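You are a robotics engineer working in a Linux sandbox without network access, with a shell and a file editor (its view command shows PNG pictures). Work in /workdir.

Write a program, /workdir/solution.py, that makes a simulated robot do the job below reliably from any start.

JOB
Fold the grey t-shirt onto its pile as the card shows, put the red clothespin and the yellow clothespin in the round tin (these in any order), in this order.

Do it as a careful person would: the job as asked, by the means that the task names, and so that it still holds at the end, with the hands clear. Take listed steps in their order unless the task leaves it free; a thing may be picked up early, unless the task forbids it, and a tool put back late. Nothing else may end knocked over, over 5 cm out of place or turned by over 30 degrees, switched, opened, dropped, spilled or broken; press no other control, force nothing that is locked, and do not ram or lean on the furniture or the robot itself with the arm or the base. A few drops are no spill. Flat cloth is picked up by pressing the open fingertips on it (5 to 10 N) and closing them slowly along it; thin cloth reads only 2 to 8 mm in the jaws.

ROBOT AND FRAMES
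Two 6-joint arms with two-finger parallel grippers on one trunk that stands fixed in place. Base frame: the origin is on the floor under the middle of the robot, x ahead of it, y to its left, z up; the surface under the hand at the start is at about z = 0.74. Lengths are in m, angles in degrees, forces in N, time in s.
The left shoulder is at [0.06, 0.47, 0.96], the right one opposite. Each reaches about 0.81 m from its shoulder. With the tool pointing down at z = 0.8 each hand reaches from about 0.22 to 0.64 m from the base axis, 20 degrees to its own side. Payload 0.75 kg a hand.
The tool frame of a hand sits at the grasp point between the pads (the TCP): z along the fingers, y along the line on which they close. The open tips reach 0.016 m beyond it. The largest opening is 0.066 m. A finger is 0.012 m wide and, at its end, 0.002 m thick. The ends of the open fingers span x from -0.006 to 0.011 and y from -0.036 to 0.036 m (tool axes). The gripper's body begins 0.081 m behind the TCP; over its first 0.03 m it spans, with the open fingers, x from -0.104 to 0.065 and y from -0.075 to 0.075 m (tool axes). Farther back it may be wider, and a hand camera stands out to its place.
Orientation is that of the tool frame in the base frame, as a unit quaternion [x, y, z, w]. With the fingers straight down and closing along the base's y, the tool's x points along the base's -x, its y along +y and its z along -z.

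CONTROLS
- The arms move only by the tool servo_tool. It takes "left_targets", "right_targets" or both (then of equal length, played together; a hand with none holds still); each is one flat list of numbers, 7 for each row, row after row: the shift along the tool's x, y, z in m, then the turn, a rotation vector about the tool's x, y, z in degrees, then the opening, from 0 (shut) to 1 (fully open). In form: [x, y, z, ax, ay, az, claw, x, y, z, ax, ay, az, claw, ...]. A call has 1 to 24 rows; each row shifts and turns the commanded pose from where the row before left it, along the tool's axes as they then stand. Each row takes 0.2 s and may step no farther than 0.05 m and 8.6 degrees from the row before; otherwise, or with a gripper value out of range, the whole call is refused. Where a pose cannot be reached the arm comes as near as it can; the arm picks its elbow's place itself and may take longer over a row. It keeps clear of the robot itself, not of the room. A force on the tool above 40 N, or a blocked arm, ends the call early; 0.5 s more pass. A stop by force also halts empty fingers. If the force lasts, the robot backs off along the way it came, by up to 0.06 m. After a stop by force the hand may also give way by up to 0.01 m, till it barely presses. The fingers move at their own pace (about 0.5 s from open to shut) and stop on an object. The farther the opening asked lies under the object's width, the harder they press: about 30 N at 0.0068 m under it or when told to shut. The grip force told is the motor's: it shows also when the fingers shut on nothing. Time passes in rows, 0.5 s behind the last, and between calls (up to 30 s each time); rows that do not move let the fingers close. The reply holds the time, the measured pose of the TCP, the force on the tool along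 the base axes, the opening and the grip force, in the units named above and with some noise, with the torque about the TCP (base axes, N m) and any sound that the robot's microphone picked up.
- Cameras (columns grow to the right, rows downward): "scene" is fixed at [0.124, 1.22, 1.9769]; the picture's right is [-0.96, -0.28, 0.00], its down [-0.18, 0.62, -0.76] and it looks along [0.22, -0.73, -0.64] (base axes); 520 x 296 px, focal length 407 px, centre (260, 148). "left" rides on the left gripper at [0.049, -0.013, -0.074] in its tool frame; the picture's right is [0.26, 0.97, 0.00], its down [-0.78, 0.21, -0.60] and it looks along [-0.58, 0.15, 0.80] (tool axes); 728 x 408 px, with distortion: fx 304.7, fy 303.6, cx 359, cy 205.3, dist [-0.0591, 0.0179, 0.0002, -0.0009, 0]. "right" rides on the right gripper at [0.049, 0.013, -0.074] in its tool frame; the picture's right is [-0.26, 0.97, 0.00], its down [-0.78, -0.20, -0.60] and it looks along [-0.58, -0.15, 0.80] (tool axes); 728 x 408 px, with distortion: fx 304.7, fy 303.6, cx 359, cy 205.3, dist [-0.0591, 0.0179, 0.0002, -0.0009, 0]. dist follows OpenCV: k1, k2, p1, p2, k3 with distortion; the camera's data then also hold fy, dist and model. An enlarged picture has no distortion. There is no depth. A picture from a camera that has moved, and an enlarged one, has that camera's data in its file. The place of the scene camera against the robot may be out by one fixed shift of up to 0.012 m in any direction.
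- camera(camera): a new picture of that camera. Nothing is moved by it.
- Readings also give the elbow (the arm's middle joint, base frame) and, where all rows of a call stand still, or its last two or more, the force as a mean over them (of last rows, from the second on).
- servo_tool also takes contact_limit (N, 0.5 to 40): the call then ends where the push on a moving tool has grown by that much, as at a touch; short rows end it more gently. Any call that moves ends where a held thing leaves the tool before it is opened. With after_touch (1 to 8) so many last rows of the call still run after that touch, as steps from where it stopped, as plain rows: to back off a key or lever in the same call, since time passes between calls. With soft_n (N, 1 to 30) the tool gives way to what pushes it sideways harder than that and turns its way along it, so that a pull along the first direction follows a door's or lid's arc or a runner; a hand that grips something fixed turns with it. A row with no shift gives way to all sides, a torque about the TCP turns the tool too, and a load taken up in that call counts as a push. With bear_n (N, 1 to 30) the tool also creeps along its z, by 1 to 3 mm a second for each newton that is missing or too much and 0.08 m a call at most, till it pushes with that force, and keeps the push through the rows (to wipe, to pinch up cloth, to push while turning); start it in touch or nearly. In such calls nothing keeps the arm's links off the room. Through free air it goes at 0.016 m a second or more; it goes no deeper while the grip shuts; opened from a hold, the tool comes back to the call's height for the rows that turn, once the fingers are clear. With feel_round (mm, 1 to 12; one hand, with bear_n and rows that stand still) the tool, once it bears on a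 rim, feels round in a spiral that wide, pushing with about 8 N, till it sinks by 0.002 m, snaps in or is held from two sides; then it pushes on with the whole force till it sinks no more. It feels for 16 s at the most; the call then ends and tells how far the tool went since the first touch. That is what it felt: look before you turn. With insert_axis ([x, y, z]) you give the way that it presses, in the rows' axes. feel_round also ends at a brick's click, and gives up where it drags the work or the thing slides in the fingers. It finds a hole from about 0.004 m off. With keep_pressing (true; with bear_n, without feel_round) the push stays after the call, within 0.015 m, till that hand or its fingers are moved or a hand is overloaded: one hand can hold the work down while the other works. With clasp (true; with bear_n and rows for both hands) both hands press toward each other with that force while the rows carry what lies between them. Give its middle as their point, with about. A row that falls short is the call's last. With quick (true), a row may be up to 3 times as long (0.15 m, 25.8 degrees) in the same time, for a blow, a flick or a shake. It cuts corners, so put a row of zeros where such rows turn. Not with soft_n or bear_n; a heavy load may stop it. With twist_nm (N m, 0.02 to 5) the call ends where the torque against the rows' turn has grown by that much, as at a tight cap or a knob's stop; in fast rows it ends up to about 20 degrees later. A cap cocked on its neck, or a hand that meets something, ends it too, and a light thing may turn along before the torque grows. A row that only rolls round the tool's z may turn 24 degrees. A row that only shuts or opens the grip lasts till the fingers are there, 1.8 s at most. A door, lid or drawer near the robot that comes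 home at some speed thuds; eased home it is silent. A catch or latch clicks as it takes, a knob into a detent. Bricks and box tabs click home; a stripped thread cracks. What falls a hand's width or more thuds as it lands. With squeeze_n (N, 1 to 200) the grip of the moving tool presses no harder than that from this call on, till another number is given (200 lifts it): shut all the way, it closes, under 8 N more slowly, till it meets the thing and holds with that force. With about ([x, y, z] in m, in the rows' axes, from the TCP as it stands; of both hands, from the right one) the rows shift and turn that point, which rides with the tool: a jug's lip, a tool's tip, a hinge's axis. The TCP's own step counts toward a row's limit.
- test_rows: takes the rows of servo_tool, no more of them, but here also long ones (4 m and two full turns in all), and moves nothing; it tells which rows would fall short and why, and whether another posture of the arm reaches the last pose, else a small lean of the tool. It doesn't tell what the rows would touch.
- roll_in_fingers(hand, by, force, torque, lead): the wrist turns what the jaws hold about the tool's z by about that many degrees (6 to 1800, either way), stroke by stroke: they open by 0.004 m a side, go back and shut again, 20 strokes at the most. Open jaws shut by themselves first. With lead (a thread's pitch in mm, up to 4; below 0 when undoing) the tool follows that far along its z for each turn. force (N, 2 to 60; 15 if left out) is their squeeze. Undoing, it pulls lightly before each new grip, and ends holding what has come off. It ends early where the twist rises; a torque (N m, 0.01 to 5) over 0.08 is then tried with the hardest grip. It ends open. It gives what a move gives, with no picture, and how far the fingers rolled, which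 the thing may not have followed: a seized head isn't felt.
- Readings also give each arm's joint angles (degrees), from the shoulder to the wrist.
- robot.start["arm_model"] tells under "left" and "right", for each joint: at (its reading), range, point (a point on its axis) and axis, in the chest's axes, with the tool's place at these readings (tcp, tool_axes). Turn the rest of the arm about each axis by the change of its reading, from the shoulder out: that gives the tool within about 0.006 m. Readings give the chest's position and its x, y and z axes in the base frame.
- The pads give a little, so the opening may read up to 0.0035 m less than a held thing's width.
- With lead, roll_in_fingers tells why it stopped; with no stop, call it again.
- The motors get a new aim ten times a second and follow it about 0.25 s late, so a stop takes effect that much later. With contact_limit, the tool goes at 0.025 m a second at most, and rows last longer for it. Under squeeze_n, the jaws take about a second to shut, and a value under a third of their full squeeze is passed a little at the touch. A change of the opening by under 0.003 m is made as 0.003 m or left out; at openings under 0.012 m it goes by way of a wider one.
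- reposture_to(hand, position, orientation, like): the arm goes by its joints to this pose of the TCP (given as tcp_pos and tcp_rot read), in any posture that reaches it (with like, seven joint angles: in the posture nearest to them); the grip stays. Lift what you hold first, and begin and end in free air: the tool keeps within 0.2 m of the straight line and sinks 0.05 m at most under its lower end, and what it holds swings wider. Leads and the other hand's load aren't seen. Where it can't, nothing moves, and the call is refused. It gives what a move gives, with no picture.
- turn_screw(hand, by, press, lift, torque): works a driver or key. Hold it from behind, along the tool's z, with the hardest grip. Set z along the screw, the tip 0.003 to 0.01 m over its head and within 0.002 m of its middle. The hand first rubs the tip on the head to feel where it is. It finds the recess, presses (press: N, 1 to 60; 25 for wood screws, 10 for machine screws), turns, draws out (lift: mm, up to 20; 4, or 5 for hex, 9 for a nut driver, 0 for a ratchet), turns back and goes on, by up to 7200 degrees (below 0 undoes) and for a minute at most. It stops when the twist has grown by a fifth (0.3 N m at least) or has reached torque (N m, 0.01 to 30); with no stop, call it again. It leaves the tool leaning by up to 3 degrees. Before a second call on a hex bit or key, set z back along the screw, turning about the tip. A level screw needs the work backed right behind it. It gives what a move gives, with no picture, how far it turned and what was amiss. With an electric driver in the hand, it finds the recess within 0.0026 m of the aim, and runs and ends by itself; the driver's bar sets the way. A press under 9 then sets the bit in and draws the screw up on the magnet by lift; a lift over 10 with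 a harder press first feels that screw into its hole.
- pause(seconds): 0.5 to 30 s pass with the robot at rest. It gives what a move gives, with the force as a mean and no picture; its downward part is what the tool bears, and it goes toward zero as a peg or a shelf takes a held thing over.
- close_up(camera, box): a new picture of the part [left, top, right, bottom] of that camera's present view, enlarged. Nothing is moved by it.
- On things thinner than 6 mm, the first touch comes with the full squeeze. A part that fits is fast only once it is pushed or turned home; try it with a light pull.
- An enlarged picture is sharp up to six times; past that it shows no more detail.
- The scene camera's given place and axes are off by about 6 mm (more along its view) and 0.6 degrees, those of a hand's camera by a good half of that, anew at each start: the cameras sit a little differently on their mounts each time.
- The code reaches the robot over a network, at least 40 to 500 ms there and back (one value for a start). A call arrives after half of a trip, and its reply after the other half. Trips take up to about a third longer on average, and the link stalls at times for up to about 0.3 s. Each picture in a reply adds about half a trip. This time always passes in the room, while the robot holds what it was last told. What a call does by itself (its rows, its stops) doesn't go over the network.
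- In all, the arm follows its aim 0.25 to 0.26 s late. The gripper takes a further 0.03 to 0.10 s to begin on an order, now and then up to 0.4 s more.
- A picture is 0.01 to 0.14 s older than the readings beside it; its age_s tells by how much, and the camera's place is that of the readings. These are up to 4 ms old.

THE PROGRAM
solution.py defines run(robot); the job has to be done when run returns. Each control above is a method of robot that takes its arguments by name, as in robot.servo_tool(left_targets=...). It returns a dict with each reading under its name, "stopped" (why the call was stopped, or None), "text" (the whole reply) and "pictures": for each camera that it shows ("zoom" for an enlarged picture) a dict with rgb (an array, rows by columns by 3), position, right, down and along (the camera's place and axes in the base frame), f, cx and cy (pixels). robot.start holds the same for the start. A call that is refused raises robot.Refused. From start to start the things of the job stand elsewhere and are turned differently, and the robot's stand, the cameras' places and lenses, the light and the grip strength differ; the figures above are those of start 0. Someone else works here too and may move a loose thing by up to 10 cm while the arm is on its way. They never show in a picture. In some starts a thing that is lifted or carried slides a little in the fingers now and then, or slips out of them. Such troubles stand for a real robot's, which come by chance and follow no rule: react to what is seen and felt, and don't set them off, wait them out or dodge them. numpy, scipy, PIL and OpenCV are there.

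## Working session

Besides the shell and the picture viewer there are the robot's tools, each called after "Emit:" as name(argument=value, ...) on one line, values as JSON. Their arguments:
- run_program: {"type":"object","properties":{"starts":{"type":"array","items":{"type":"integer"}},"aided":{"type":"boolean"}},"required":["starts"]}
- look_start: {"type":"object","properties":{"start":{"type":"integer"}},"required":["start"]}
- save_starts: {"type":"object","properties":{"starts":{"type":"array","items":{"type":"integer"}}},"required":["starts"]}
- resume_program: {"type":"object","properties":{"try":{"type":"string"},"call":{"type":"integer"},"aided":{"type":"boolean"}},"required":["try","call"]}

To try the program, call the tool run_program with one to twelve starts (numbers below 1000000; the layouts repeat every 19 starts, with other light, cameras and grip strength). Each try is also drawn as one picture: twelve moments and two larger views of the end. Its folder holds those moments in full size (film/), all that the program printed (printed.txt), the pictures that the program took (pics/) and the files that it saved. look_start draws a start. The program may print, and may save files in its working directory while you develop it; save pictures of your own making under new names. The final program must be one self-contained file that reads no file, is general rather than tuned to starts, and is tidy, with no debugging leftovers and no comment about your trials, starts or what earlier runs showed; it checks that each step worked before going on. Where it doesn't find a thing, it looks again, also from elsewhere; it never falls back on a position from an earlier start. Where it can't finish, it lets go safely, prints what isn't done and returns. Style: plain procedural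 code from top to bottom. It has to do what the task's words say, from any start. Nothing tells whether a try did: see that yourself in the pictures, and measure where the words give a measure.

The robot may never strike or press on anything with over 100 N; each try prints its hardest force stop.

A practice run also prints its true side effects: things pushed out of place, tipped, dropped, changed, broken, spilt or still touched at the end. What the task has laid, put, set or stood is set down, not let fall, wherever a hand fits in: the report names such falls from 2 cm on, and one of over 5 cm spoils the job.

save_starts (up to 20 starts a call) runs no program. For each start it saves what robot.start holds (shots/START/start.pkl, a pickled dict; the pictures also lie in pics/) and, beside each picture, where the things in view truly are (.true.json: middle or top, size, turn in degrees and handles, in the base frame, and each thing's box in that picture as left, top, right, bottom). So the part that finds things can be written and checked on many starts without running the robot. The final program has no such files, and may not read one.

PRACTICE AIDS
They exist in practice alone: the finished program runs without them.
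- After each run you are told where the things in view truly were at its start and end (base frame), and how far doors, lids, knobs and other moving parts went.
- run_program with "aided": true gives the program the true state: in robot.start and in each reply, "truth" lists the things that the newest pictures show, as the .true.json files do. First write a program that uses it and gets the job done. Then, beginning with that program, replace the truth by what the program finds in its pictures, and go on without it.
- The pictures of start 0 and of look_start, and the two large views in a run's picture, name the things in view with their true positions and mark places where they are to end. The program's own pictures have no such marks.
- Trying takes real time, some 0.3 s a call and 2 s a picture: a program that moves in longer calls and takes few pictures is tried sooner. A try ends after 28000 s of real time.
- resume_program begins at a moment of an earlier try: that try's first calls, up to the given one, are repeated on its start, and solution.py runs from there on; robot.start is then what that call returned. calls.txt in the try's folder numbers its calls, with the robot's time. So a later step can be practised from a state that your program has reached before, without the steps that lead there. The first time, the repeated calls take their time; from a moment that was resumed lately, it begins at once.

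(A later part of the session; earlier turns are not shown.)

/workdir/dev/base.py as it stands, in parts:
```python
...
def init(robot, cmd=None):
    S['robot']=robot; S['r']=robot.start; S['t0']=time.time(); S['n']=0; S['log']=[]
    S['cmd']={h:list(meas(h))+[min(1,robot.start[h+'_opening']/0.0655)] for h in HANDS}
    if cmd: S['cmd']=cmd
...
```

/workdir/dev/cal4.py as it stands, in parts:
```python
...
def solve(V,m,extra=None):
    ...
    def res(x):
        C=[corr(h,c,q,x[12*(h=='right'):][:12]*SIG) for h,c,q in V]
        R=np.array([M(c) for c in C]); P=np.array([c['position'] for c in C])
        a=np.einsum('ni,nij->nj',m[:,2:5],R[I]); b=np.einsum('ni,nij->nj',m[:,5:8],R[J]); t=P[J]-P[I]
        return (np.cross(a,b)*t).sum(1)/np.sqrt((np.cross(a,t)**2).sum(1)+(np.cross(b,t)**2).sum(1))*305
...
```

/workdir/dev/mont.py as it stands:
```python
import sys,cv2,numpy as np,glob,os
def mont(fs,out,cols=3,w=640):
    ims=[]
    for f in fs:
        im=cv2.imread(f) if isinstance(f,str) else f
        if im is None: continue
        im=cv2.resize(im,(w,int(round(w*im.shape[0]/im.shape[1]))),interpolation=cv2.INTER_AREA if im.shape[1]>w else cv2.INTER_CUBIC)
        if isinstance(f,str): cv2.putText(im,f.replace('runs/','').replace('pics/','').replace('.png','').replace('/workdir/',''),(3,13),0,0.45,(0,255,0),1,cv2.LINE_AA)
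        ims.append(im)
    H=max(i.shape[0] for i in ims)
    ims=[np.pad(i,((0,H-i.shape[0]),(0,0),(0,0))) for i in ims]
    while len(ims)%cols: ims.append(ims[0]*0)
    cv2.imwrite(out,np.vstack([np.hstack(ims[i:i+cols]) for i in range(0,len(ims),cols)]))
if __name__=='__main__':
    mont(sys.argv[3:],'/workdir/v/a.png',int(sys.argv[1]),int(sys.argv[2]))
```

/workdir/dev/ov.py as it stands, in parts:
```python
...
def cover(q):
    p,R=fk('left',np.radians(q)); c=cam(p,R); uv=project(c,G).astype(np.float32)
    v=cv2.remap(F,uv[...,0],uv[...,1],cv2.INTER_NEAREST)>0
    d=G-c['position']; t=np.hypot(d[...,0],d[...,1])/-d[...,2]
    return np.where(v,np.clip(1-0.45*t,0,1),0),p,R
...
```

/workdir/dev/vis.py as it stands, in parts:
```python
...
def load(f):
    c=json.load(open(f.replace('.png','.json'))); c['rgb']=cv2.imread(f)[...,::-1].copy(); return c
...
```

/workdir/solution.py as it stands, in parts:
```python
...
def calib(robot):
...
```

```bash
cd /workdir; mkdir -p src; cat > src/a_core.py <<'E'
import itertools

import cv2
import numpy as np
from scipy.spatial.transform import Rotation

HANDS = ("left", "right")
SIDE = {"left": 1, "right": -1}
SHOULDER = {"left": np.array([0.06, 0.47, 0.96]), "right": np.array([0.06, -0.47, 0.96])}
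TABLE = 0.74
UP = np.array([0.0, 0.0, 1.0])

# What is known during one run: the robot, its last reply, the aims of the hands, the map.
S = {}


# ---------------------------------------------------------------- small geometry

def vec(*values):
    return np.array(values, float)


def at(xy, z):
    return vec(xy[0], xy[1], z)


def length(v):
    return float(np.linalg.norm(v))


def unit(v):
    return np.asarray(v, float) / max(length(v), 1e-9)


def heading(v):
    return float(np.degrees(np.arctan2(v[1], v[0])))


def toward(degrees):
    return vec(np.cos(np.radians(degrees)), np.sin(np.radians(degrees)))


def across(v):
    return vec(-v[1], v[0])


def wrap(degrees, period=360):
    return (degrees + period / 2) % period - period / 2


def spin(axis, degrees):
    """Rotation about the x, y or z axis (0, 1, 2)."""
    c, s = np.cos(np.radians(degrees)), np.sin(np.radians(degrees))
    j, k = (axis + 1) % 3, (axis + 2) % 3
    R = np.eye(3)
    R[j, j], R[j, k], R[k, j], R[k, k] = c, -s, s, c
    return R


def tipped(R, degrees, azimuth):
    """R with a downward tool leaned so that its fingers point more toward the azimuth."""
    return spin(2, azimuth) @ spin(1, -degrees) @ spin(2, -azimuth) @ R


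def tool(closing, lean=0.0, azimuth=0.0):
    """Tool pointing down, closing along the given heading, then leaned toward the azimuth."""
    return tipped(spin(2, closing - 90) @ np.diag([-1.0, 1.0, -1.0]), lean, azimuth)


def turn_between(R1, R2):
    return Rotation.from_matrix(R1.T @ R2).as_rotvec(degrees=True)


# ---------------------------------------------------------------- the arms

UPPER_ARM, FOREARM, HAND = vec(0.06, 0.0, 0.3), 0.3, 0.2
FLANGE = np.array([[0.0, 0.0, 1.0], [0.0, 1.0, 0.0], [-1.0, 0.0, 0.0]])
MIRROR = vec(-1, 1, 1, -1, 1, -1)
LOWEST_JOINTS = vec(-150, -85, 22, -110, 8, -170)
HIGHEST_JOINTS = vec(150, 68.5, 165, 110, 123, 170)


def chain(hand, q):
    """Elbow, wrist, TCP and tool axes for waist, shoulder, elbow, roll, pitch and roll angles."""
    R = spin(2, q[0])
    elbow = SHOULDER[hand] + R @ spin(1, q[1]) @ UPPER_ARM
    R = R @ spin(1, q[1] + q[2] - 90)
    wrist = elbow + FOREARM * R[:, 0]
    R = R @ spin(0, q[3]) @ spin(1, q[4])
    return elbow, wrist, wrist + HAND * R[:, 0], R @ spin(0, q[5]) @ FLANGE


def pose_of(hand, q):
    return chain(hand, q)[2:]


def joints_for(hand, p, R):
    """Joint angles of the elbow-up posture for a pose, or None beyond the arm's length."""
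    w = p - HAND * R[:, 2] - SHOULDER[hand]
    d, a, b = length(w), length(UPPER_ARM), FOREARM
    if not 0.02 < d < a + b - 1e-4:
        return None
    crank = np.arctan2(UPPER_ARM[0], UPPER_ARM[2])
    shoulder = np.arctan2(length(w[:2]), w[2]) - np.arccos((a * a + d * d - b * b) / (2 * a * d)) - crank
    elbow = np.pi - np.arccos((a * a + b * b - d * d) / (2 * a * b)) + crank
    M = (spin(2, heading(w)) @ spin(1, np.degrees(shoulder + elbow) - 90)).T @ R @ FLANGE.T
    return np.degrees([np.arctan2(w[1], w[0]), shoulder, elbow, np.arctan2(M[1, 0], -M[2, 0]),
                       np.arccos(np.clip(M[0, 0], -1, 1)), np.arctan2(M[0, 1], M[0, 2])])


def read_joints(hand, reply):
    q = np.delete(reply[hand + "_joint angles"], 2)
    return q * MIRROR if hand == "left" else q


def reaches(hand, p, R):
    q = joints_for(hand, p, R)
    if q is None:
        return False
    q = q - S["errors"][hand][:6]
    return bool(np.all(q >= LOWEST_JOINTS) and np.all(q <= HIGHEST_JOINTS))


def bearing(hand, p):
    return heading(np.asarray(p[:2]) - SHOULDER[hand][:2])


def within_reach(hand, p, R):
    """The pose itself, or else with the least outward lean, or else drawn in toward the shoulder."""
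    inward = unit(SHOULDER[hand] + 0.1 * UP - p)
    for short in np.arange(0, 0.3, 0.004):
        for lean in range(0, 100, 1 if short == 0 else 3):
            pose = p + short * inward, tipped(R, lean, bearing(hand, p))
            if pose[0][2] + (0.07 if pose[1][2, 2] > -0.62 else 1) < TABLE + 0.14:
                break
            if reaches(hand, *pose):
                return pose
    return None


def where(hand):
    """The true pose of the TCP: the readings, corrected by the calibration."""
    reply = S["reply"]
    read = np.array(reply[hand + "_tcp_pos"]), Rotation.from_quat(reply[hand + "_tcp_rot"]).as_matrix()
    q = read_joints(hand, reply)
    (p0, R0), (p1, R1) = pose_of(hand, q), pose_of(hand, q + S["errors"][hand][:6])
    return read[0] + p1 - p0, R1 @ R0.T @ read[1]


def fingertips(p, R):
    return p + R @ vec(0.0025, 0, 0.016)


def tcp_for(tips, R):
    return tips - R @ vec(0.0025, 0, 0.016)


def call(name, **arguments):
    reply = getattr(S["robot"], name)(**arguments)
    if "left_tcp_pos" in reply:
        S["reply"] = reply
    return reply


def take_stock(hand):
    """Go on from where the hand is measured to be."""
    reply = S["reply"]
    S["sent"][hand] = np.array(reply[hand + "_tcp_pos"]), Rotation.from_quat(reply[hand + "_tcp_rot"]).as_matrix()
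    S["aim"][hand] = (*where(hand), S["aim"][hand][2])


def plan_leg(hand, start, end, count):
    """Poses along a straight line; the tool turns as it would if the joints moved evenly."""
    q0, q1 = joints_for(hand, *start[:2]), joints_for(hand, *end[:2])
    poses = []
    for f in np.arange(1, count + 1) / count:
        if q0 is None or q1 is None:
            R = start[1] @ Rotation.from_rotvec(f * turn_between(start[1], end[1]), degrees=True).as_matrix()
        else:
            R = pose_of(hand, q0 + f * (q1 - q0))[1]
        pose = within_reach(hand, start[0] + f * (end[0] - start[0]), R) or (poses[-1] if poses else start)[:2]
        poses.append((*pose, start[2] + f * (end[2] - start[2])))
    return poses


def as_sent(hand, pose):
    q = joints_for(hand, *pose[:2])
    return pose[:2] if q is None else pose_of(hand, q - S["errors"][hand][:6])


def move(*way, **options):
    """Move through waypoints {hand: (position, axes, opening)}; None keeps a value.

    A waypoint may also give "rows" (at least so many) or "step" (m per row at most).
    Returns False if the robot ended the move early.
    """
    hands = [h for h in HANDS if any(h in w for w in way)]
    aim, sent = dict(S["aim"]), dict(S["sent"])
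    rows = []
    for w in way:
        ends, count = {}, w.get("rows", 1)
        for h in hands:
            p, R, grip = [old if new is None else new for old, new in zip(aim[h], w.get(h, (None,) * 3))]
            ends[h] = (*(within_reach(h, p, R) or aim[h][:2]), grip)
            count = max(count, length(ends[h][0] - aim[h][0]) / w.get("step", 0.046))
            q0, q1 = joints_for(h, *aim[h][:2]), joints_for(h, *ends[h][:2])
            if q0 is not None and q1 is not None:
                axes = [pose_of(h, q0 + f * (q1 - q0))[1] for f in np.linspace(0, 1, 7)]
                count = max(count, 6 * max(length(turn_between(a, b)) for a, b in zip(axes, axes[1:])) / 8.2)
        for poses in zip(*[plan_leg(h, aim[h], ends[h], int(np.ceil(count - 1e-6))) for h in hands]):
            goal = {h: as_sent(h, pose) for h, pose in zip(hands, poses)}
            shift = {h: goal[h][0] - sent[h][0] for h in hands}
            turn = {h: turn_between(sent[h][1], goal[h][1]) for h in hands}
            parts = int(max(max(length(shift[h]) / 0.0495, length(turn[h]) / 8.55) for h in hands)) + 1
            for _ in range(parts):
                row = {}
                for h, pose in zip(hands, poses):
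                    p, R = sent[h]
                    sent[h] = p + shift[h] / parts, R @ Rotation.from_rotvec(turn[h] / parts, degrees=True).as_matrix()
                    row[h] = [*(R.T @ shift[h] / parts), *(turn[h] / parts), np.clip(pose[2], 0, 1)], sent[h], pose
                rows.append(row)
        aim.update(ends)
    for batch in np.array_split(rows, -(-len(rows) // 24)):
        targets = {h + "_targets": [float(v) for row in batch for v in row[h][0]] for h in hands}
        reply = call("servo_tool", **targets, **options)
        for h in hands:
            _, S["sent"][h], S["aim"][h] = batch[-1][h]
        if reply["stopped"] or "out of reach" in reply["text"]:
            for h in hands:
                take_stock(h)
            return False
    return True


def lag(hand):
    """How far the hand has come to rest short of its aim."""
    return S["aim"][hand][0] - where(hand)[0]


def posture(hand, q, grip=1.0):
    """Waypoint for joint angles that are given for the left arm."""
    return (*pose_of(hand, vec(*q) * (1 if hand == "left" else MIRROR)), grip)


# ---------------------------------------------------------------- cameras

# The open fingers in a picture of the left hand's camera; the right one sees them mirrored.
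FINGERS = ([(0, 85), (290, 80), (292, 140), (157, 408), (0, 408)],
           [(425, 175), (450, 130), (660, 226), (728, 236), (728, 408), (460, 408)])
# Likely size of each error: six joint offsets (degrees), the camera's turn (degrees) and shift (m).
ERROR_SIZE = vec(1.5, 1.0, 1.0, 3, 3, 3, 0.3, 0.3, 0.3, 0.0025, 0.0025, 0.0025)


def photograph(hand):
    picture = call("camera", camera=hand)["pictures"][hand]
    clear = np.zeros(picture["rgb"].shape[:2], np.uint8)
    clear[3:-3, 3:-3] = 1
    cv2.fillPoly(clear, [np.array(finger) for finger in FINGERS], 0)
    return {"hand": hand, "picture": picture, "joints": read_joints(hand, S["reply"]),
            "clear": clear if hand == "left" else clear[:, ::-1].copy()}


def camera_pose(view, errors):
    """True place and axes (as columns: right, down, along) of the camera that took a view."""
    picture, hand, q = view["picture"], view["hand"], view["joints"]
    (p0, R0), (p1, R1) = pose_of(hand, q), pose_of(hand, q + errors[:6])
    axes = R1 @ R0.T @ np.array([picture["right"], picture["down"], picture["along"]]).T
    axes = axes @ spin(0, errors[6]) @ spin(1, errors[7]) @ spin(2, errors[8])
    return p1 + R1 @ R0.T @ (np.array(picture["position"]) - p0) + axes @ errors[9:12], axes


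def pixels_of(view, points):
    """Where points of the base frame show in a view, and the camera's place."""
    picture = view["picture"]
    place, axes = camera_pose(view, S["errors"][view["hand"]])
    d = (points - place) @ axes
    x, y = np.moveaxis(d[..., :2] / np.maximum(d[..., 2:], 1e-3), -1, 0)
    r2 = np.minimum(x * x + y * y, 3.0)
    k1, k2, p1, p2, k3 = picture["dist"]
    gain = 1 + r2 * (k1 + r2 * (k2 + r2 * k3))
    u = picture["cx"] + picture["f"] * (x * gain + 2 * p1 * x * y + p2 * (r2 + 2 * x * x))
    v = picture["cy"] + picture["fy"] * (y * gain + 2 * p2 * x * y + p1 * (r2 + 2 * y * y))
    return np.where((r2 < 3.0)[..., None], np.stack([u, v], -1) - 0.5, -1e4).astype(np.float32), place


def features(view):
    """Rays (in the camera's axes) and descriptors of the distinctive spots of a view."""
    picture = view["picture"]
    grey = cv2.cvtColor(picture["rgb"], cv2.COLOR_RGB2GRAY)
    spots, marks = cv2.SIFT_create(1200, contrastThreshold=0.015).detectAndCompute(grey, view["clear"])
    if len(spots) < 3:
        return np.zeros((3, 3)), np.zeros((3, 128), np.float32)
    K = np.array([[picture["f"], 0, picture["cx"]], [0, picture["fy"], picture["cy"]], [0, 0, 1]])
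    flat = cv2.undistortPoints(np.array([[s.pt] for s in spots]) + 0.25, K, vec(*picture["dist"]))[:, 0]
    rays = np.c_[flat, np.ones(len(flat))]
    return rays / np.linalg.norm(rays, axis=1)[:, None], np.sqrt(marks / marks.sum(1, keepdims=True))


def calibrate(views):
    """Find the joint and camera errors for which the rays to the same spots meet. Returns how many do."""
    found = [features(view) for view in views]
    pairs = []
    for i, j in itertools.combinations(range(len(views)), 2):
        alike = found[i][1] @ found[j][1].T
        best = alike.argmax(1)
        second, first = np.sqrt(np.maximum(2 - 2 * np.sort(alike, 1)[:, -2:], 0)).T
        for n in np.flatnonzero((first < 0.75 * second) & (alike.argmax(0)[best] == np.arange(len(best)))):
            pairs.append([i, j, *found[i][0][n], *found[j][0][best[n]]])
    if len(pairs) < 50:
        return 0
    pairs = np.array(pairs)
    i, j = pairs[:, :2].astype(int).T

    def misses(x):
        errors = dict(zip(HANDS, x.reshape(2, -1) * ERROR_SIZE))
        places, axes = map(np.array, zip(*[camera_pose(view, errors[view["hand"]]) for view in views]))
        a, b = np.einsum("nij,nj->ni", axes[i], pairs[:, 2:5]), np.einsum("nij,nj->ni", axes[j], pairs[:, 5:8])
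        base = places[j] - places[i]
        spread = (np.cross(a, base) ** 2).sum(1) + (np.cross(b, base) ** 2).sum(1)
        return views[0]["picture"]["f"] * (np.cross(a, b) * base).sum(1) / np.sqrt(spread + 1e-12)

    x = np.zeros(2 * len(ERROR_SIZE))
    for scale in (25, 20, 15, 12, 8, 6, 4, 3, 2, 1.5, 1, 1, 0.8, 0.8, 0.8):
        miss = misses(x)
        slope = np.array([misses(x + 1e-4 * e) - miss for e in np.eye(len(x))]).T / 1e-4
        weight = 1 / (scale * (1 + (miss / scale) ** 2)) ** 2
        x -= np.linalg.solve(slope.T @ (slope * weight[:, None]) + np.eye(len(x)), slope.T @ (weight * miss) + x)
    S["errors"] = dict(zip(HANDS, x.reshape(2, -1) * ERROR_SIZE))
    for hand in HANDS:
        q = joints_for(hand, *S["sent"][hand])
        S["aim"][hand] = (*pose_of(hand, q + S["errors"][hand][:6]), S["aim"][hand][2])
    return int(np.sum(np.abs(misses(x)) < 1.5))


def begin(robot):
    S.clear()
    S.update(robot=robot, reply=robot.start, sent={}, aim={h: (None, None, 1.0) for h in HANDS},
             errors={h: np.zeros(len(ERROR_SIZE)) for h in HANDS})
    for hand in HANDS:
        take_stock(hand)
E
cat > dev/sv.py <<'E'
import sys; sys.path.insert(0,'/workdir/src')
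from a_core import *
np.set_printoptions(precision=2,suppress=True)
S['errors']={h:np.zeros(12) for h in HANDS}
for q in [(-40,15,85,10,70,40),(-48,30,70,0,85,0),(-30,0,100,-35,75,-60),(-25,10,53,-31,115,-48),(-15,6,43,-57,109,-100),(8,5,35,5,85,-160),(-8,22,45,10,70,-150),(-32,1,33,-9,90,-163)]:
    p,R=pose_of('left',vec(*q)); c=p+R@vec(.049,0,-.074); d=R@unit(vec(-.3,0.1,1)); print(q,p,R[:,2],'looks at',c+d*(0.74-c[2])/d[2])
E
python3 dev/sv.py
```

```text
(-40, 15, 85, 10, 70, 40) [0.44 0.2  0.99] [ 0.24  0.01 -0.97] looks at [0.54 0.15 0.74]
(-48, 30, 70, 0, 85, 0) [0.38 0.11 0.94] [-0.06  0.06 -1.  ] looks at [0.41 0.12 0.74]
(-30, 0, 100, -35, 75, -60) [0.33 0.18 1.04] [-0.18 -0.54 -0.82] looks at [0.3  0.07 0.74]
(-25, 10, 53, -31, 115, -48) [0.36 0.23 1.2 ] [-0.22 -0.41 -0.88] looks at [0.35 0.09 0.74]
(-15, 6, 43, -57, 109, -100) [0.34 0.23 1.33] [-0.12 -0.79 -0.6 ] looks at [ 0.29 -0.21  0.74]
(8, 5, 35, 5, 85, -160) [0.5  0.55 1.37] [ 0.8   0.2  -0.57] looks at [0.99 0.68 0.74]
(-8, 22, 45, 10, 70, -150) [0.64 0.42 1.19] [ 0.69  0.07 -0.72] looks at [0.89 0.49 0.74]
(-32, 1, 33, -9, 90, -163) [0.38 0.23 1.4 ] [ 0.61 -0.57 -0.55] looks at [ 0.76 -0.18  0.74]
```

```bash
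cd /workdir; cat > dev/ov2.py <<'E'
import sys; sys.path.insert(0,'/workdir/dev')
import ov
from ov import *
def opt(x0,x1,y0,y1,rl,rh,zmin,zmax=1.5,xmax=0.58):
    X,Y=np.meshgrid(np.arange(x1,x0,-0.01),np.arange(y1,y0,-0.01),indexing='ij'); ov.G=np.stack([X,Y,X*0+.74],-1)
    def score(q):
        if not(-60<q[1]<62 and 30<q[2]<150 and 15<q[4]<115 and rl<q[5]<rh and abs(q[3])<60): return -1
        w,p,R=cover(q)
        if p[1]<0.14 or not zmin<p[2]<zmax or p[0]>xmax: return -1
        return w.mean()
    rng=np.random.default_rng(0); res=[]
    Q=rng.uniform([-80,-30,30,-60,15,rl],[40,50,110,60,115,rh],(2000,6)); s=np.array([score(q) for q in Q])
    for q in Q[np.argsort(-s)[:3]]:
        b=score(q)
        for i in range(600):
            q2=q+rng.normal(0,1,6)*rng.choice([1,3,8]); s2=score(q2)
            if s2>b:q,b=q2,s2
        res.append((b,q))
    b,q=max(res,key=lambda t:t[0]); w,p,R=cover(q); print((x0,x1,y0,y1),round(b,3),q.round(),p.round(2),R[:,2].round(2),(w>0).mean().round(3))
if __name__=='__main__':
    opt(.2,.75,.25,.85,-165,-110,1.15)
    opt(.2,.75,.25,.85,-70,0,1.15)
    opt(.2,.75,.25,.85,0,70,1.15)
    opt(.45,.9,-.1,.5,-30,40,1.15)
    opt(.15,.5,-.2,.55,-30,40,1.1)
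E
python3 dev/ov2.py
```

```text
(0.2, 0.75, 0.25, 0.85) 0.815 [   0.  -17.   31.    0.   98. -164.] [0.29 0.47 1.48] [ 0.92  0.01 -0.38] 0.988
(0.2, 0.75, 0.25, 0.85) 0.681 [ 49. -28.  77. -44. 114. -69.] [0.26 0.51 1.3 ] [ 0.55 -0.33 -0.77] 0.895
(0.2, 0.75, 0.25, 0.85) 0.598 [-35. -27.  97.  50. 115.  70.] [0.27 0.49 1.22] [ 0.24  0.67 -0.7 ] 0.829
(0.45, 0.9, -0.1, 0.5) 0.587 [-40.  -1.  66.  24. 114.  39.] [0.35 0.32 1.2 ] [ 0.23  0.29 -0.93] 0.912
(0.15, 0.5, -0.2, 0.55) 0.677 [-36. -26.  74. -24. 115. -29.] [0.18 0.29 1.28] [-0.02 -0.45 -0.9 ] 0.894
```

```bash
cd /workdir; cat > src/b_see.py <<'E'
# ---------------------------------------------------------------- looking at the table

# Postures of the left arm (the right one mirrors them) for the first look round.
SURVEY = [(-42, 27, 73, 0, 82, 0), (-40, 15, 85, 10, 70, 40), (-40, -1, 66, 24, 112, 39),
          (-36, -24, 74, -24, 112, -29), (-30, 0, 100, -35, 75, -60), (-15, 6, 43, -55, 107, -100),
          (20, -22, 60, -25, 110, -90), (0, -17, 31, 0, 98, -160), (-32, 1, 33, -9, 90, -160)]
OVERVIEW = SURVEY[-1]


def views_from(q, hands=HANDS):
    move({h: posture(h, q) for h in hands}, {"rows": 2})
    return [photograph(h) for h in hands]


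def survey():
    views = [view for q in SURVEY for view in views_from(q)]
    S["matched"] = calibrate(views)
    return views
E
cat > dev/dbg.py <<'E'
# ---- development only
import os, pickle, time, json
_call = call
LOG = []
T0 = time.time()
def call(name, **arguments):
    t = time.time()
    reply = _call(name, **arguments)
    LOG.append((name, arguments, {k: v for k, v in reply.items() if k != "pictures"}, time.time() - t))
    if reply.get("truth"): S["truth"] = reply["truth"]
    if reply.get("stopped") or "out of reach" in reply.get("text", ""):
        note("STOP", name, reply.get("stopped"), reply["text"][:160].replace("\n", " "), reply["text"][-200:].replace("\n", " "))
    return reply
def note(*a):
    with np.printoptions(precision=4, suppress=True, linewidth=200), open("notes.txt", "a") as f:
        print(f"#{len(LOG)} t={S['reply']['t']:.0f} real={time.time()-T0:.0f}", *a, file=f)
def keep(name, obj):
    pickle.dump(obj, open(f"{len(LOG):03d}_{name}.pkl", "wb"))
def startno():
    import re
    return int(re.search(r"start(\d+)", os.getcwd()).group(1))
def thing(name, truth=None):
    for t in truth or S["truth"]:
        if t["name"] == name: return t
def dump():
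    pickle.dump(LOG, open("log.pkl", "wb"))
E
cat > dev/exp1.py <<'E'
def run(robot):
    begin(robot)
    try:
        views = survey()
        note("matched", S["matched"], S["errors"])
        keep("survey", (views, S["errors"]))
    finally:
        dump()
E
cat > dev/build.sh <<'E'
#!/bin/bash
# build.sh parts... -> solution.py
cd /workdir; : > solution.py; for f in "$@"; do cat $f >> solution.py; printf '\n\n' >> solution.py; done; python3 -m py_compile solution.py
E
chmod +x dev/build.sh; dev/build.sh src/a_core.py src/b_see.py dev/dbg.py dev/exp1.py
cat > dev/fake.py <<'E'
"""dry run of solution.py with a kinematic stand-in robot (catches crashes and refused rows)"""
import sys,os,pickle,json,numpy as np
sys.path.insert(0,'/workdir'); sys.path.insert(0,'/workdir/dev')
from scipy.spatial.transform import Rotation as Rot
import solution as sol
class Fake:
    class Refused(Exception): pass
    def __init__(s,k):
        s.start=pickle.load(open(f'/workdir/shots/{k%19}/start.pkl','rb')); s.start['truth']=json.load(open(f'/workdir/shots/{k%19}/pics/000_scene.true.json'))['things']
        s.pose={h:[np.array(s.start[h+'_tcp_pos']),Rot.from_quat(s.start[h+'_tcp_rot']).as_matrix()] for h in ('left','right')}; s.t=0; s.op={'left':.066,'right':.066}; s.trace=[]
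    def rep(s):
        r=dict(s.start); r['t']=round(s.t,1); r['pictures']=dict(r['pictures'],zoom=r['pictures']['scene']); r['stopped']=None; r['text']=''
        for h,(p,R) in s.pose.items():
            r[h+'_tcp_pos']=list(p); r[h+'_tcp_rot']=list(Rot.from_matrix(R).as_quat()); r[h+'_opening']=max(0.003,s.op[h])
            q=sol.joints_for(h,p,R)
            if q is not None: r[h+'_joint angles']=list(np.insert(q*(sol.MIRROR if h=='left' else 1),2,0))
        return r
    def servo_tool(s,**k):
        tr={}
        for h in s.pose:
            if h+'_targets' in k:
                rows=np.array(k[h+'_targets']).reshape(-1,7); assert 1<=len(rows)<=24; m=3 if k.get('quick') else 1; bad=0; tr[h]=[]
                for r in rows:
                    assert np.linalg.norm(r[:3])<=0.05*m and (np.linalg.norm(r[3:6])<=8.6*m or np.linalg.norm(r[3:5])<1e-6) and 0<=r[6]<=1,r
                    p,R=s.pose[h]; s.pose[h]=[p+R@r[:3],R@Rot.from_rotvec(r[3:6],degrees=True).as_matrix()]; s.op[h]=r[6]*0.066
                    q=sol.joints_for(h,*s.pose[h]); tr[h].append((*s.pose[h],q))
                    if q is None or q[1]>70 or q[4]>126 or abs(q[5])>175: bad+=1; last=s.pose[h][0],q
                if bad: print('!!! unreachable rows',h,bad,last)
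        for i in range(len(rows)):
            P={h:(tr[h][i] if h in tr else (*s.pose[h],sol.joints_for(h,*s.pose[h]))) for h in s.pose}
            s.trace.append(P)
        s.t+=0.2*len(rows)+0.8; return s.rep()
    def __getattr__(s,n): return lambda **k: s.rep()
def report(f):
    def pts(h,P): 
        e,w,p,R=sol.chain(h,P[h][2]); return np.array([p,p-0.1*R[:,2],w,(w+e)/2,e])
    d=[np.linalg.norm(pts('left',P)[:,None]-pts('right',P),axis=2).min() for P in f.trace if P['left'][2] is not None and P['right'][2] is not None]
    jump=max(np.abs(a[h][2]-b[h][2]).max() for a,b in zip(f.trace,f.trace[1:]) for h in a if a[h][2] is not None and b[h][2] is not None)
    print('sim time',f.t,'rows',len(f.trace),'least gap',round(min(d),3),'at row',np.argmin(d),'largest joint step',round(jump,1))
if __name__=='__main__':
    k=int(sys.argv[1]); d=f'/tmp/fake_start{k}'; os.makedirs(d,exist_ok=True); os.chdir(d)
    if os.path.exists('notes.txt'): os.remove('notes.txt')
    sol.calibrate=lambda v:0
    f=Fake(k); sol.run(f); report(f)
E
time python3 dev/fake.py 3; python3 - <<'E'
import sys; sys.path.insert(0,'/workdir')
import solution as s, pickle, numpy as np
np.set_printoptions(precision=3,suppress=True)
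data=pickle.load(open('/workdir/runs/004_start8/calib.pkl','rb'))
class R: pass
r=R(); r.start=data[0][2]; s.begin(r)
V=[]
for h,c,rep,_ in data[:7]+data[22:29]:
    r.camera=lambda camera:dict(rep,pictures={h:c}); V.append(s.photograph(h))
print(s.calibrate(V),s.S['errors'])
E
```

```text
sim time 24.200000000000003 rows 85 least gap 0.291 at row 5 largest joint step 16.9
758 {'left': array([ 0.646,  0.026, -0.845, -3.633, -1.469,  0.593, -0.473, -0.104,
       -0.109,  0.002,  0.002,  0.003]), 'right': array([-1.025, -0.571, -0.303,  1.053,  1.439, -0.603,  0.2  , -0.207,
       -0.162,  0.   , -0.001, -0.005])}
real	0m0.460s
user	0m0.582s
sys	0m0.042s
```

Emit:
run_program(starts=[0,1,2,3,4,5,6,7,8,9,10,11])

```text
start 0: the program ran to its end; ended at 25 s after 27 calls; force stops 0; side effects: none; picture: runs/005_start0/film.png
truly, at the start (base frame, m): grey t-shirt middle [0.518, -0.031, 0.766], its own corners (two of the hem, then the upper outer ends) [[0.459, -0.032, 0.746], [0.501, 0.002, 0.742], [0.515, -0.066, 0.741], [0.571, 0.105, 0.747]], the middle of its top edge [0.57, -0.011, 0.742], 20% lying open; red clothespin middle [0.389, 0.09, 0.745], turned 71.0 degrees; tin top [0.56, 0.301, 0.744], turned -118.0 degrees; yellow clothespin middle [0.484, 0.137, 0.745], turned -85.0 degrees; round tin middle [0.56, 0.301, 0.765], turned -118.0 degrees
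truly, at the end (base frame, m): grey t-shirt middle [0.518, -0.031, 0.766], its own corners (two of the hem, then the upper outer ends) [[0.459, -0.032, 0.746], [0.501, 0.002, 0.742], [0.515, -0.066, 0.741], [0.571, 0.105, 0.747]], the middle of its top edge [0.57, -0.011, 0.742], 20% lying open; red clothespin middle [0.389, 0.09, 0.745], turned 71.0 degrees; tin top [0.56, 0.301, 0.744], turned -118.0 degrees; yellow clothespin middle [0.484, 0.137, 0.745], turned -85.0 degrees

start 1: the program ran to its end; ended at 23 s after 27 calls; force stops 0; side effects: none; picture: runs/005_start1/film.png
truly, at the start (base frame, m): grey t-shirt middle [0.507, -0.268, 0.766], its own corners (two of the hem, then the upper outer ends) [[0.451, -0.288, 0.746], [0.48, -0.243, 0.742], [0.515, -0.303, 0.741], [0.515, -0.123, 0.747]], the middle of its top edge [0.55, -0.233, 0.742], 21% lying open; red clothespin middle [0.358, 0.089, 0.745], turned -84.0 degrees; tin top [0.548, 0.172, 0.744], turned -76.0 degrees; yellow clothespin middle [0.259, 0.157, 0.745], turned 145.0 degrees; round tin middle [0.548, 0.172, 0.765], turned -76.0 degrees
truly, at the end (base frame, m): grey t-shirt middle [0.507, -0.268, 0.766], its own corners (two of the hem, then the upper outer ends) [[0.451, -0.288, 0.746], [0.48, -0.243, 0.742], [0.515, -0.303, 0.741], [0.515, -0.123, 0.747]], the middle of its top edge [0.55, -0.233, 0.742], 21% lying open; red clothespin middle [0.358, 0.089, 0.745], turned -84.0 degrees; tin top [0.548, 0.172, 0.744], turned -76.0 degrees; yellow clothespin middle [0.259, 0.157, 0.745], turned 145.0 degrees

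start 2: the program ran to its end; ended at 28 s after 27 calls; force stops 0; side effects: none; picture: runs/005_start2/film.png
truly, at the start (base frame, m): grey t-shirt middle [0.495, -0.274, 0.766], its own corners (two of the hem, then the upper outer ends) [[0.436, -0.276, 0.746], [0.477, -0.242, 0.742], [0.492, -0.309, 0.741], [0.547, -0.138, 0.747]], the middle of its top edge [0.547, -0.253, 0.742], 21% lying open; red clothespin middle [0.245, 0.158, 0.745], turned -81.0 degrees; tin top [0.387, 0.241, 0.744], turned -25.0 degrees; yellow clothespin middle [0.369, -0.013, 0.745], turned 39.0 degrees; round tin middle [0.387, 0.241, 0.765], turned -25.0 degrees
truly, at the end (base frame, m): grey t-shirt middle [0.495, -0.274, 0.766], its own corners (two of the hem, then the upper outer ends) [[0.436, -0.276, 0.746], [0.477, -0.242, 0.742], [0.492, -0.309, 0.741], [0.547, -0.138, 0.747]], the middle of its top edge [0.547, -0.253, 0.742], 21% lying open; red clothespin middle [0.245, 0.158, 0.745], turned -81.0 degrees; tin top [0.387, 0.241, 0.744], turned -25.0 degrees; yellow clothespin middle [0.369, -0.013, 0.745], turned 39.0 degrees

start 3: the program ran to its end; ended at 26 s after 27 calls; force stops 0; side effects: none; picture: runs/005_start3/film.png
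truly, at the start (base frame, m): grey t-shirt middle [0.562, -0.346, 0.766], its own corners (two of the hem, then the upper outer ends) [[0.503, -0.352, 0.746], [0.542, -0.315, 0.742], [0.562, -0.381, 0.741], [0.604, -0.206, 0.747]], the middle of its top edge [0.612, -0.321, 0.742], 20% lying open; red clothespin middle [0.37, -0.082, 0.745], turned 146.0 degrees; tin top [0.524, -0.007, 0.744], turned -113.0 degrees; yellow clothespin middle [0.512, 0.132, 0.745], turned 173.0 degrees; round tin middle [0.524, -0.007, 0.765], turned -113.0 degrees
truly, at the end (base frame, m): grey t-shirt middle [0.562, -0.346, 0.766], its own corners (two of the hem, then the upper outer ends) [[0.503, -0.352, 0.746], [0.542, -0.315, 0.742], [0.562, -0.381, 0.741], [0.604, -0.206, 0.747]], the middle of its top edge [0.612, -0.321, 0.742], 20% lying open; red clothespin middle [0.37, -0.082, 0.745], turned 146.0 degrees; tin top [0.524, -0.007, 0.744], turned -113.0 degrees; yellow clothespin middle [0.512, 0.132, 0.745], turned 173.0 degrees

start 4: the program ran to its end; ended at 28 s after 27 calls; force stops 0; side effects: none; picture: runs/005_start4/film.png
truly, at the start (base frame, m): grey t-shirt middle [0.553, -0.329, 0.766], its own corners (two of the hem, then the upper outer ends) [[0.497, -0.352, 0.746], [0.524, -0.305, 0.742], [0.562, -0.363, 0.741], [0.552, -0.183, 0.747]], the middle of its top edge [0.593, -0.291, 0.742], 20% lying open; red clothespin middle [0.349, 0.113, 0.745], turned 78.0 degrees; tin top [0.525, 0.018, 0.744], turned -124.0 degrees; yellow clothespin middle [0.42, -0.115, 0.745], turned -172.0 degrees; round tin middle [0.525, 0.018, 0.765], turned -124.0 degrees
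truly, at the end (base frame, m): grey t-shirt middle [0.553, -0.329, 0.766], its own corners (two of the hem, then the upper outer ends) [[0.497, -0.352, 0.746], [0.524, -0.305, 0.742], [0.562, -0.363, 0.741], [0.552, -0.183, 0.747]], the middle of its top edge [0.593, -0.291, 0.742], 20% lying open; red clothespin middle [0.349, 0.113, 0.745], turned 78.0 degrees; tin top [0.525, 0.018, 0.744], turned -124.0 degrees; yellow clothespin middle [0.42, -0.115, 0.745], turned -172.0 degrees

start 5: the program ran to its end; ended at 31 s after 27 calls; force stops 0; side effects: none; picture: runs/005_start5/film.png
truly, at the start (base frame, m): grey t-shirt middle [0.393, -0.339, 0.766], its own corners (two of the hem, then the upper outer ends) [[0.349, -0.379, 0.746], [0.358, -0.326, 0.742], [0.414, -0.367, 0.741], [0.342, -0.202, 0.747]], the middle of its top edge [0.418, -0.289, 0.742], 20% lying open; red clothespin middle [0.3, 0.171, 0.745], turned -67.0 degrees; tin top [0.541, 0.054, 0.744], turned -85.0 degrees; yellow clothespin middle [0.284, 0.062, 0.745], turned 93.0 degrees; round tin middle [0.541, 0.054, 0.765], turned -85.0 degrees; folded grey t-shirt middle [0.435, -0.629, 0.771], turned -100.0 degrees; folded grey t-shirt middle [0.433, -0.632, 0.75], turned -102.0 degrees
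truly, at the end (base frame, m): grey t-shirt middle [0.393, -0.339, 0.766], its own corners (two of the hem, then the upper outer ends) [[0.349, -0.379, 0.746], [0.358, -0.326, 0.742], [0.414, -0.367, 0.741], [0.342, -0.202, 0.747]], the middle of its top edge [0.418, -0.289, 0.742], 20% lying open; red clothespin middle [0.3, 0.171, 0.745], turned -67.0 degrees; tin top [0.541, 0.054, 0.744], turned -85.0 degrees; yellow clothespin middle [0.284, 0.062, 0.745], turned 93.0 degrees

start 6: the program ran to its end; ended at 29 s after 27 calls; force stops 0; side effects: none; picture: runs/005_start6/film.png
truly, at the start (base frame, m): grey t-shirt middle [0.471, -0.2, 0.766], its own corners (two of the hem, then the upper outer ends) [[0.419, -0.229, 0.746], [0.441, -0.18, 0.742], [0.485, -0.233, 0.741], [0.455, -0.055, 0.747]], the middle of its top edge [0.508, -0.158, 0.742], 20% lying open; red clothespin middle [0.265, 0.316, 0.745], turned -11.0 degrees; tin top [0.456, 0.117, 0.744], turned -61.0 degrees; yellow clothespin middle [0.334, 0.075, 0.745], turned 91.0 degrees; round tin middle [0.456, 0.117, 0.765], turned -61.0 degrees; folded grey t-shirt middle [0.419, -0.459, 0.771], turned -86.0 degrees; folded grey t-shirt middle [0.418, -0.453, 0.75], turned -89.0 degrees
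truly, at the end (base frame, m): grey t-shirt middle [0.471, -0.2, 0.766], its own corners (two of the hem, then the upper outer ends) [[0.419, -0.229, 0.746], [0.441, -0.18, 0.742], [0.485, -0.233, 0.741], [0.455, -0.055, 0.747]], the middle of its top edge [0.508, -0.158, 0.742], 20% lying open; red clothespin middle [0.265, 0.316, 0.745], turned -11.0 degrees; tin top [0.456, 0.117, 0.744], turned -61.0 degrees; yellow clothespin middle [0.334, 0.075, 0.745], turned 91.0 degrees

start 7: the program ran to its end; ended at 26 s after 27 calls; force stops 0; side effects: none; picture: runs/005_start7/film.png
truly, at the start (base frame, m): grey t-shirt middle [0.521, -0.232, 0.766], its own corners (two of the hem, then the upper outer ends) [[0.463, -0.248, 0.746], [0.495, -0.205, 0.742], [0.526, -0.266, 0.741], [0.537, -0.087, 0.747]], the middle of its top edge [0.565, -0.199, 0.742], 21% lying open; red clothespin middle [0.525, 0.098, 0.745], turned 32.0 degrees; tin top [0.527, -0.009, 0.744], turned -79.0 degrees; yellow clothespin middle [0.39, 0.082, 0.745], turned 57.0 degrees; round tin middle [0.527, -0.009, 0.765], turned -79.0 degrees
truly, at the end (base frame, m): grey t-shirt middle [0.521, -0.232, 0.766], its own corners (two of the hem, then the upper outer ends) [[0.463, -0.248, 0.746], [0.495, -0.205, 0.742], [0.526, -0.266, 0.741], [0.537, -0.087, 0.747]], the middle of its top edge [0.565, -0.199, 0.742], 21% lying open; red clothespin middle [0.525, 0.098, 0.745], turned 32.0 degrees; tin top [0.527, -0.009, 0.744], turned -79.0 degrees; yellow clothespin middle [0.39, 0.082, 0.745], turned 57.0 degrees

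start 8: the program ran to its end; ended at 29 s after 27 calls; force stops 0; side effects: none; picture: runs/005_start8/film.png
truly, at the start (base frame, m): grey t-shirt middle [0.418, -0.226, 0.766], its own corners (two of the hem, then the upper outer ends) [[0.362, -0.248, 0.746], [0.389, -0.202, 0.742], [0.427, -0.26, 0.741], [0.418, -0.08, 0.747]], the middle of its top edge [0.458, -0.189, 0.742], 20% lying open; red clothespin middle [0.341, 0.11, 0.745], turned 111.0 degrees; tin top [0.547, 0.176, 0.744], turned 56.0 degrees; yellow clothespin middle [0.283, 0.031, 0.745], turned 107.0 degrees; round tin middle [0.547, 0.176, 0.765], turned 56.0 degrees
truly, at the end (base frame, m): grey t-shirt middle [0.418, -0.226, 0.766], its own corners (two of the hem, then the upper outer ends) [[0.362, -0.248, 0.746], [0.389, -0.202, 0.742], [0.427, -0.26, 0.741], [0.418, -0.08, 0.747]], the middle of its top edge [0.458, -0.189, 0.742], 20% lying open; red clothespin middle [0.341, 0.11, 0.745], turned 111.0 degrees; tin top [0.547, 0.176, 0.744], turned 56.0 degrees; yellow clothespin middle [0.283, 0.031, 0.745], turned 107.0 degrees

start 9: the program ran to its end; ended at 30 s after 27 calls; force stops 0; side effects: none; picture: runs/005_start9/film.png
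truly, at the start (base frame, m): grey t-shirt middle [0.545, -0.155, 0.766], its own corners (two of the hem, then the upper outer ends) [[0.502, -0.196, 0.746], [0.51, -0.143, 0.742], [0.566, -0.183, 0.741], [0.491, -0.019, 0.747]], the middle of its top edge [0.569, -0.105, 0.742], 21% lying open; red clothespin middle [0.351, -0.019, 0.745], turned -1.0 degrees; tin top [0.588, 0.106, 0.744], turned -57.0 degrees; yellow clothespin middle [0.318, 0.235, 0.745], turned 120.0 degrees; round tin middle [0.588, 0.106, 0.765], turned -57.0 degrees
truly, at the end (base frame, m): grey t-shirt middle [0.545, -0.155, 0.766], its own corners (two of the hem, then the upper outer ends) [[0.502, -0.196, 0.746], [0.51, -0.143, 0.742], [0.566, -0.183, 0.741], [0.491, -0.019, 0.747]], the middle of its top edge [0.569, -0.105, 0.742], 21% lying open; red clothespin middle [0.351, -0.019, 0.745], turned -1.0 degrees; tin top [0.588, 0.106, 0.744], turned -57.0 degrees; yellow clothespin middle [0.318, 0.235, 0.745], turned 120.0 degrees

start 10: the program ran to its end; ended at 31 s after 27 calls; force stops 0; side effects: none; picture: runs/005_start10/film.png
truly, at the start (base frame, m): grey t-shirt middle [0.441, -0.359, 0.766], its own corners (two of the hem, then the upper outer ends) [[0.382, -0.37, 0.746], [0.418, -0.329, 0.742], [0.444, -0.394, 0.741], [0.47, -0.216, 0.747]], the middle of its top edge [0.488, -0.33, 0.742], 20% lying open; red clothespin middle [0.387, -0.061, 0.745], turned -148.0 degrees; tin top [0.518, 0.034, 0.744], turned -67.0 degrees; yellow clothespin middle [0.267, 0.029, 0.745], turned 36.0 degrees; round tin middle [0.518, 0.034, 0.765], turned -67.0 degrees
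truly, at the end (base frame, m): grey t-shirt middle [0.441, -0.359, 0.766], its own corners (two of the hem, then the upper outer ends) [[0.382, -0.37, 0.746], [0.418, -0.329, 0.742], [0.444, -0.394, 0.741], [0.47, -0.216, 0.747]], the middle of its top edge [0.488, -0.33, 0.742], 20% lying open; red clothespin middle [0.387, -0.061, 0.745], turned -148.0 degrees; tin top [0.518, 0.034, 0.744], turned -67.0 degrees; yellow clothespin middle [0.267, 0.029, 0.745], turned 36.0 degrees

start 11: the program ran to its end; ended at 28 s after 27 calls; force stops 0; side effects: none; picture: runs/005_start11/film.png
truly, at the start (base frame, m): grey t-shirt middle [0.633, -0.266, 0.766], its own corners (two of the hem, then the upper outer ends) [[0.584, -0.3, 0.746], [0.6, -0.249, 0.742], [0.65, -0.297, 0.741], [0.602, -0.123, 0.747]], the middle of its top edge [0.665, -0.22, 0.742], 20% lying open; red clothespin middle [0.403, 0.067, 0.745], turned 99.0 degrees; yellow clothespin middle [0.305, 0.034, 0.745], turned -60.0 degrees; folded grey t-shirt middle [0.492, -0.518, 0.771], turned -72.0 degrees; folded grey t-shirt middle [0.49, -0.509, 0.75], turned -75.0 degrees; round tin middle [0.675, 0.164, 0.765], turned -56.0 degrees
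truly, at the end (base frame, m): grey t-shirt middle [0.633, -0.266, 0.766], its own corners (two of the hem, then the upper outer ends) [[0.584, -0.3, 0.746], [0.6, -0.249, 0.742], [0.65, -0.297, 0.741], [0.602, -0.123, 0.747]], the middle of its top edge [0.665, -0.22, 0.742], 20% lying open; red clothespin middle [0.403, 0.067, 0.745], turned 99.0 degrees; tin top [0.675, 0.164, 0.744], turned -56.0 degrees; yellow clothespin middle [0.305, 0.034, 0.745], turned -60.0 degrees
```

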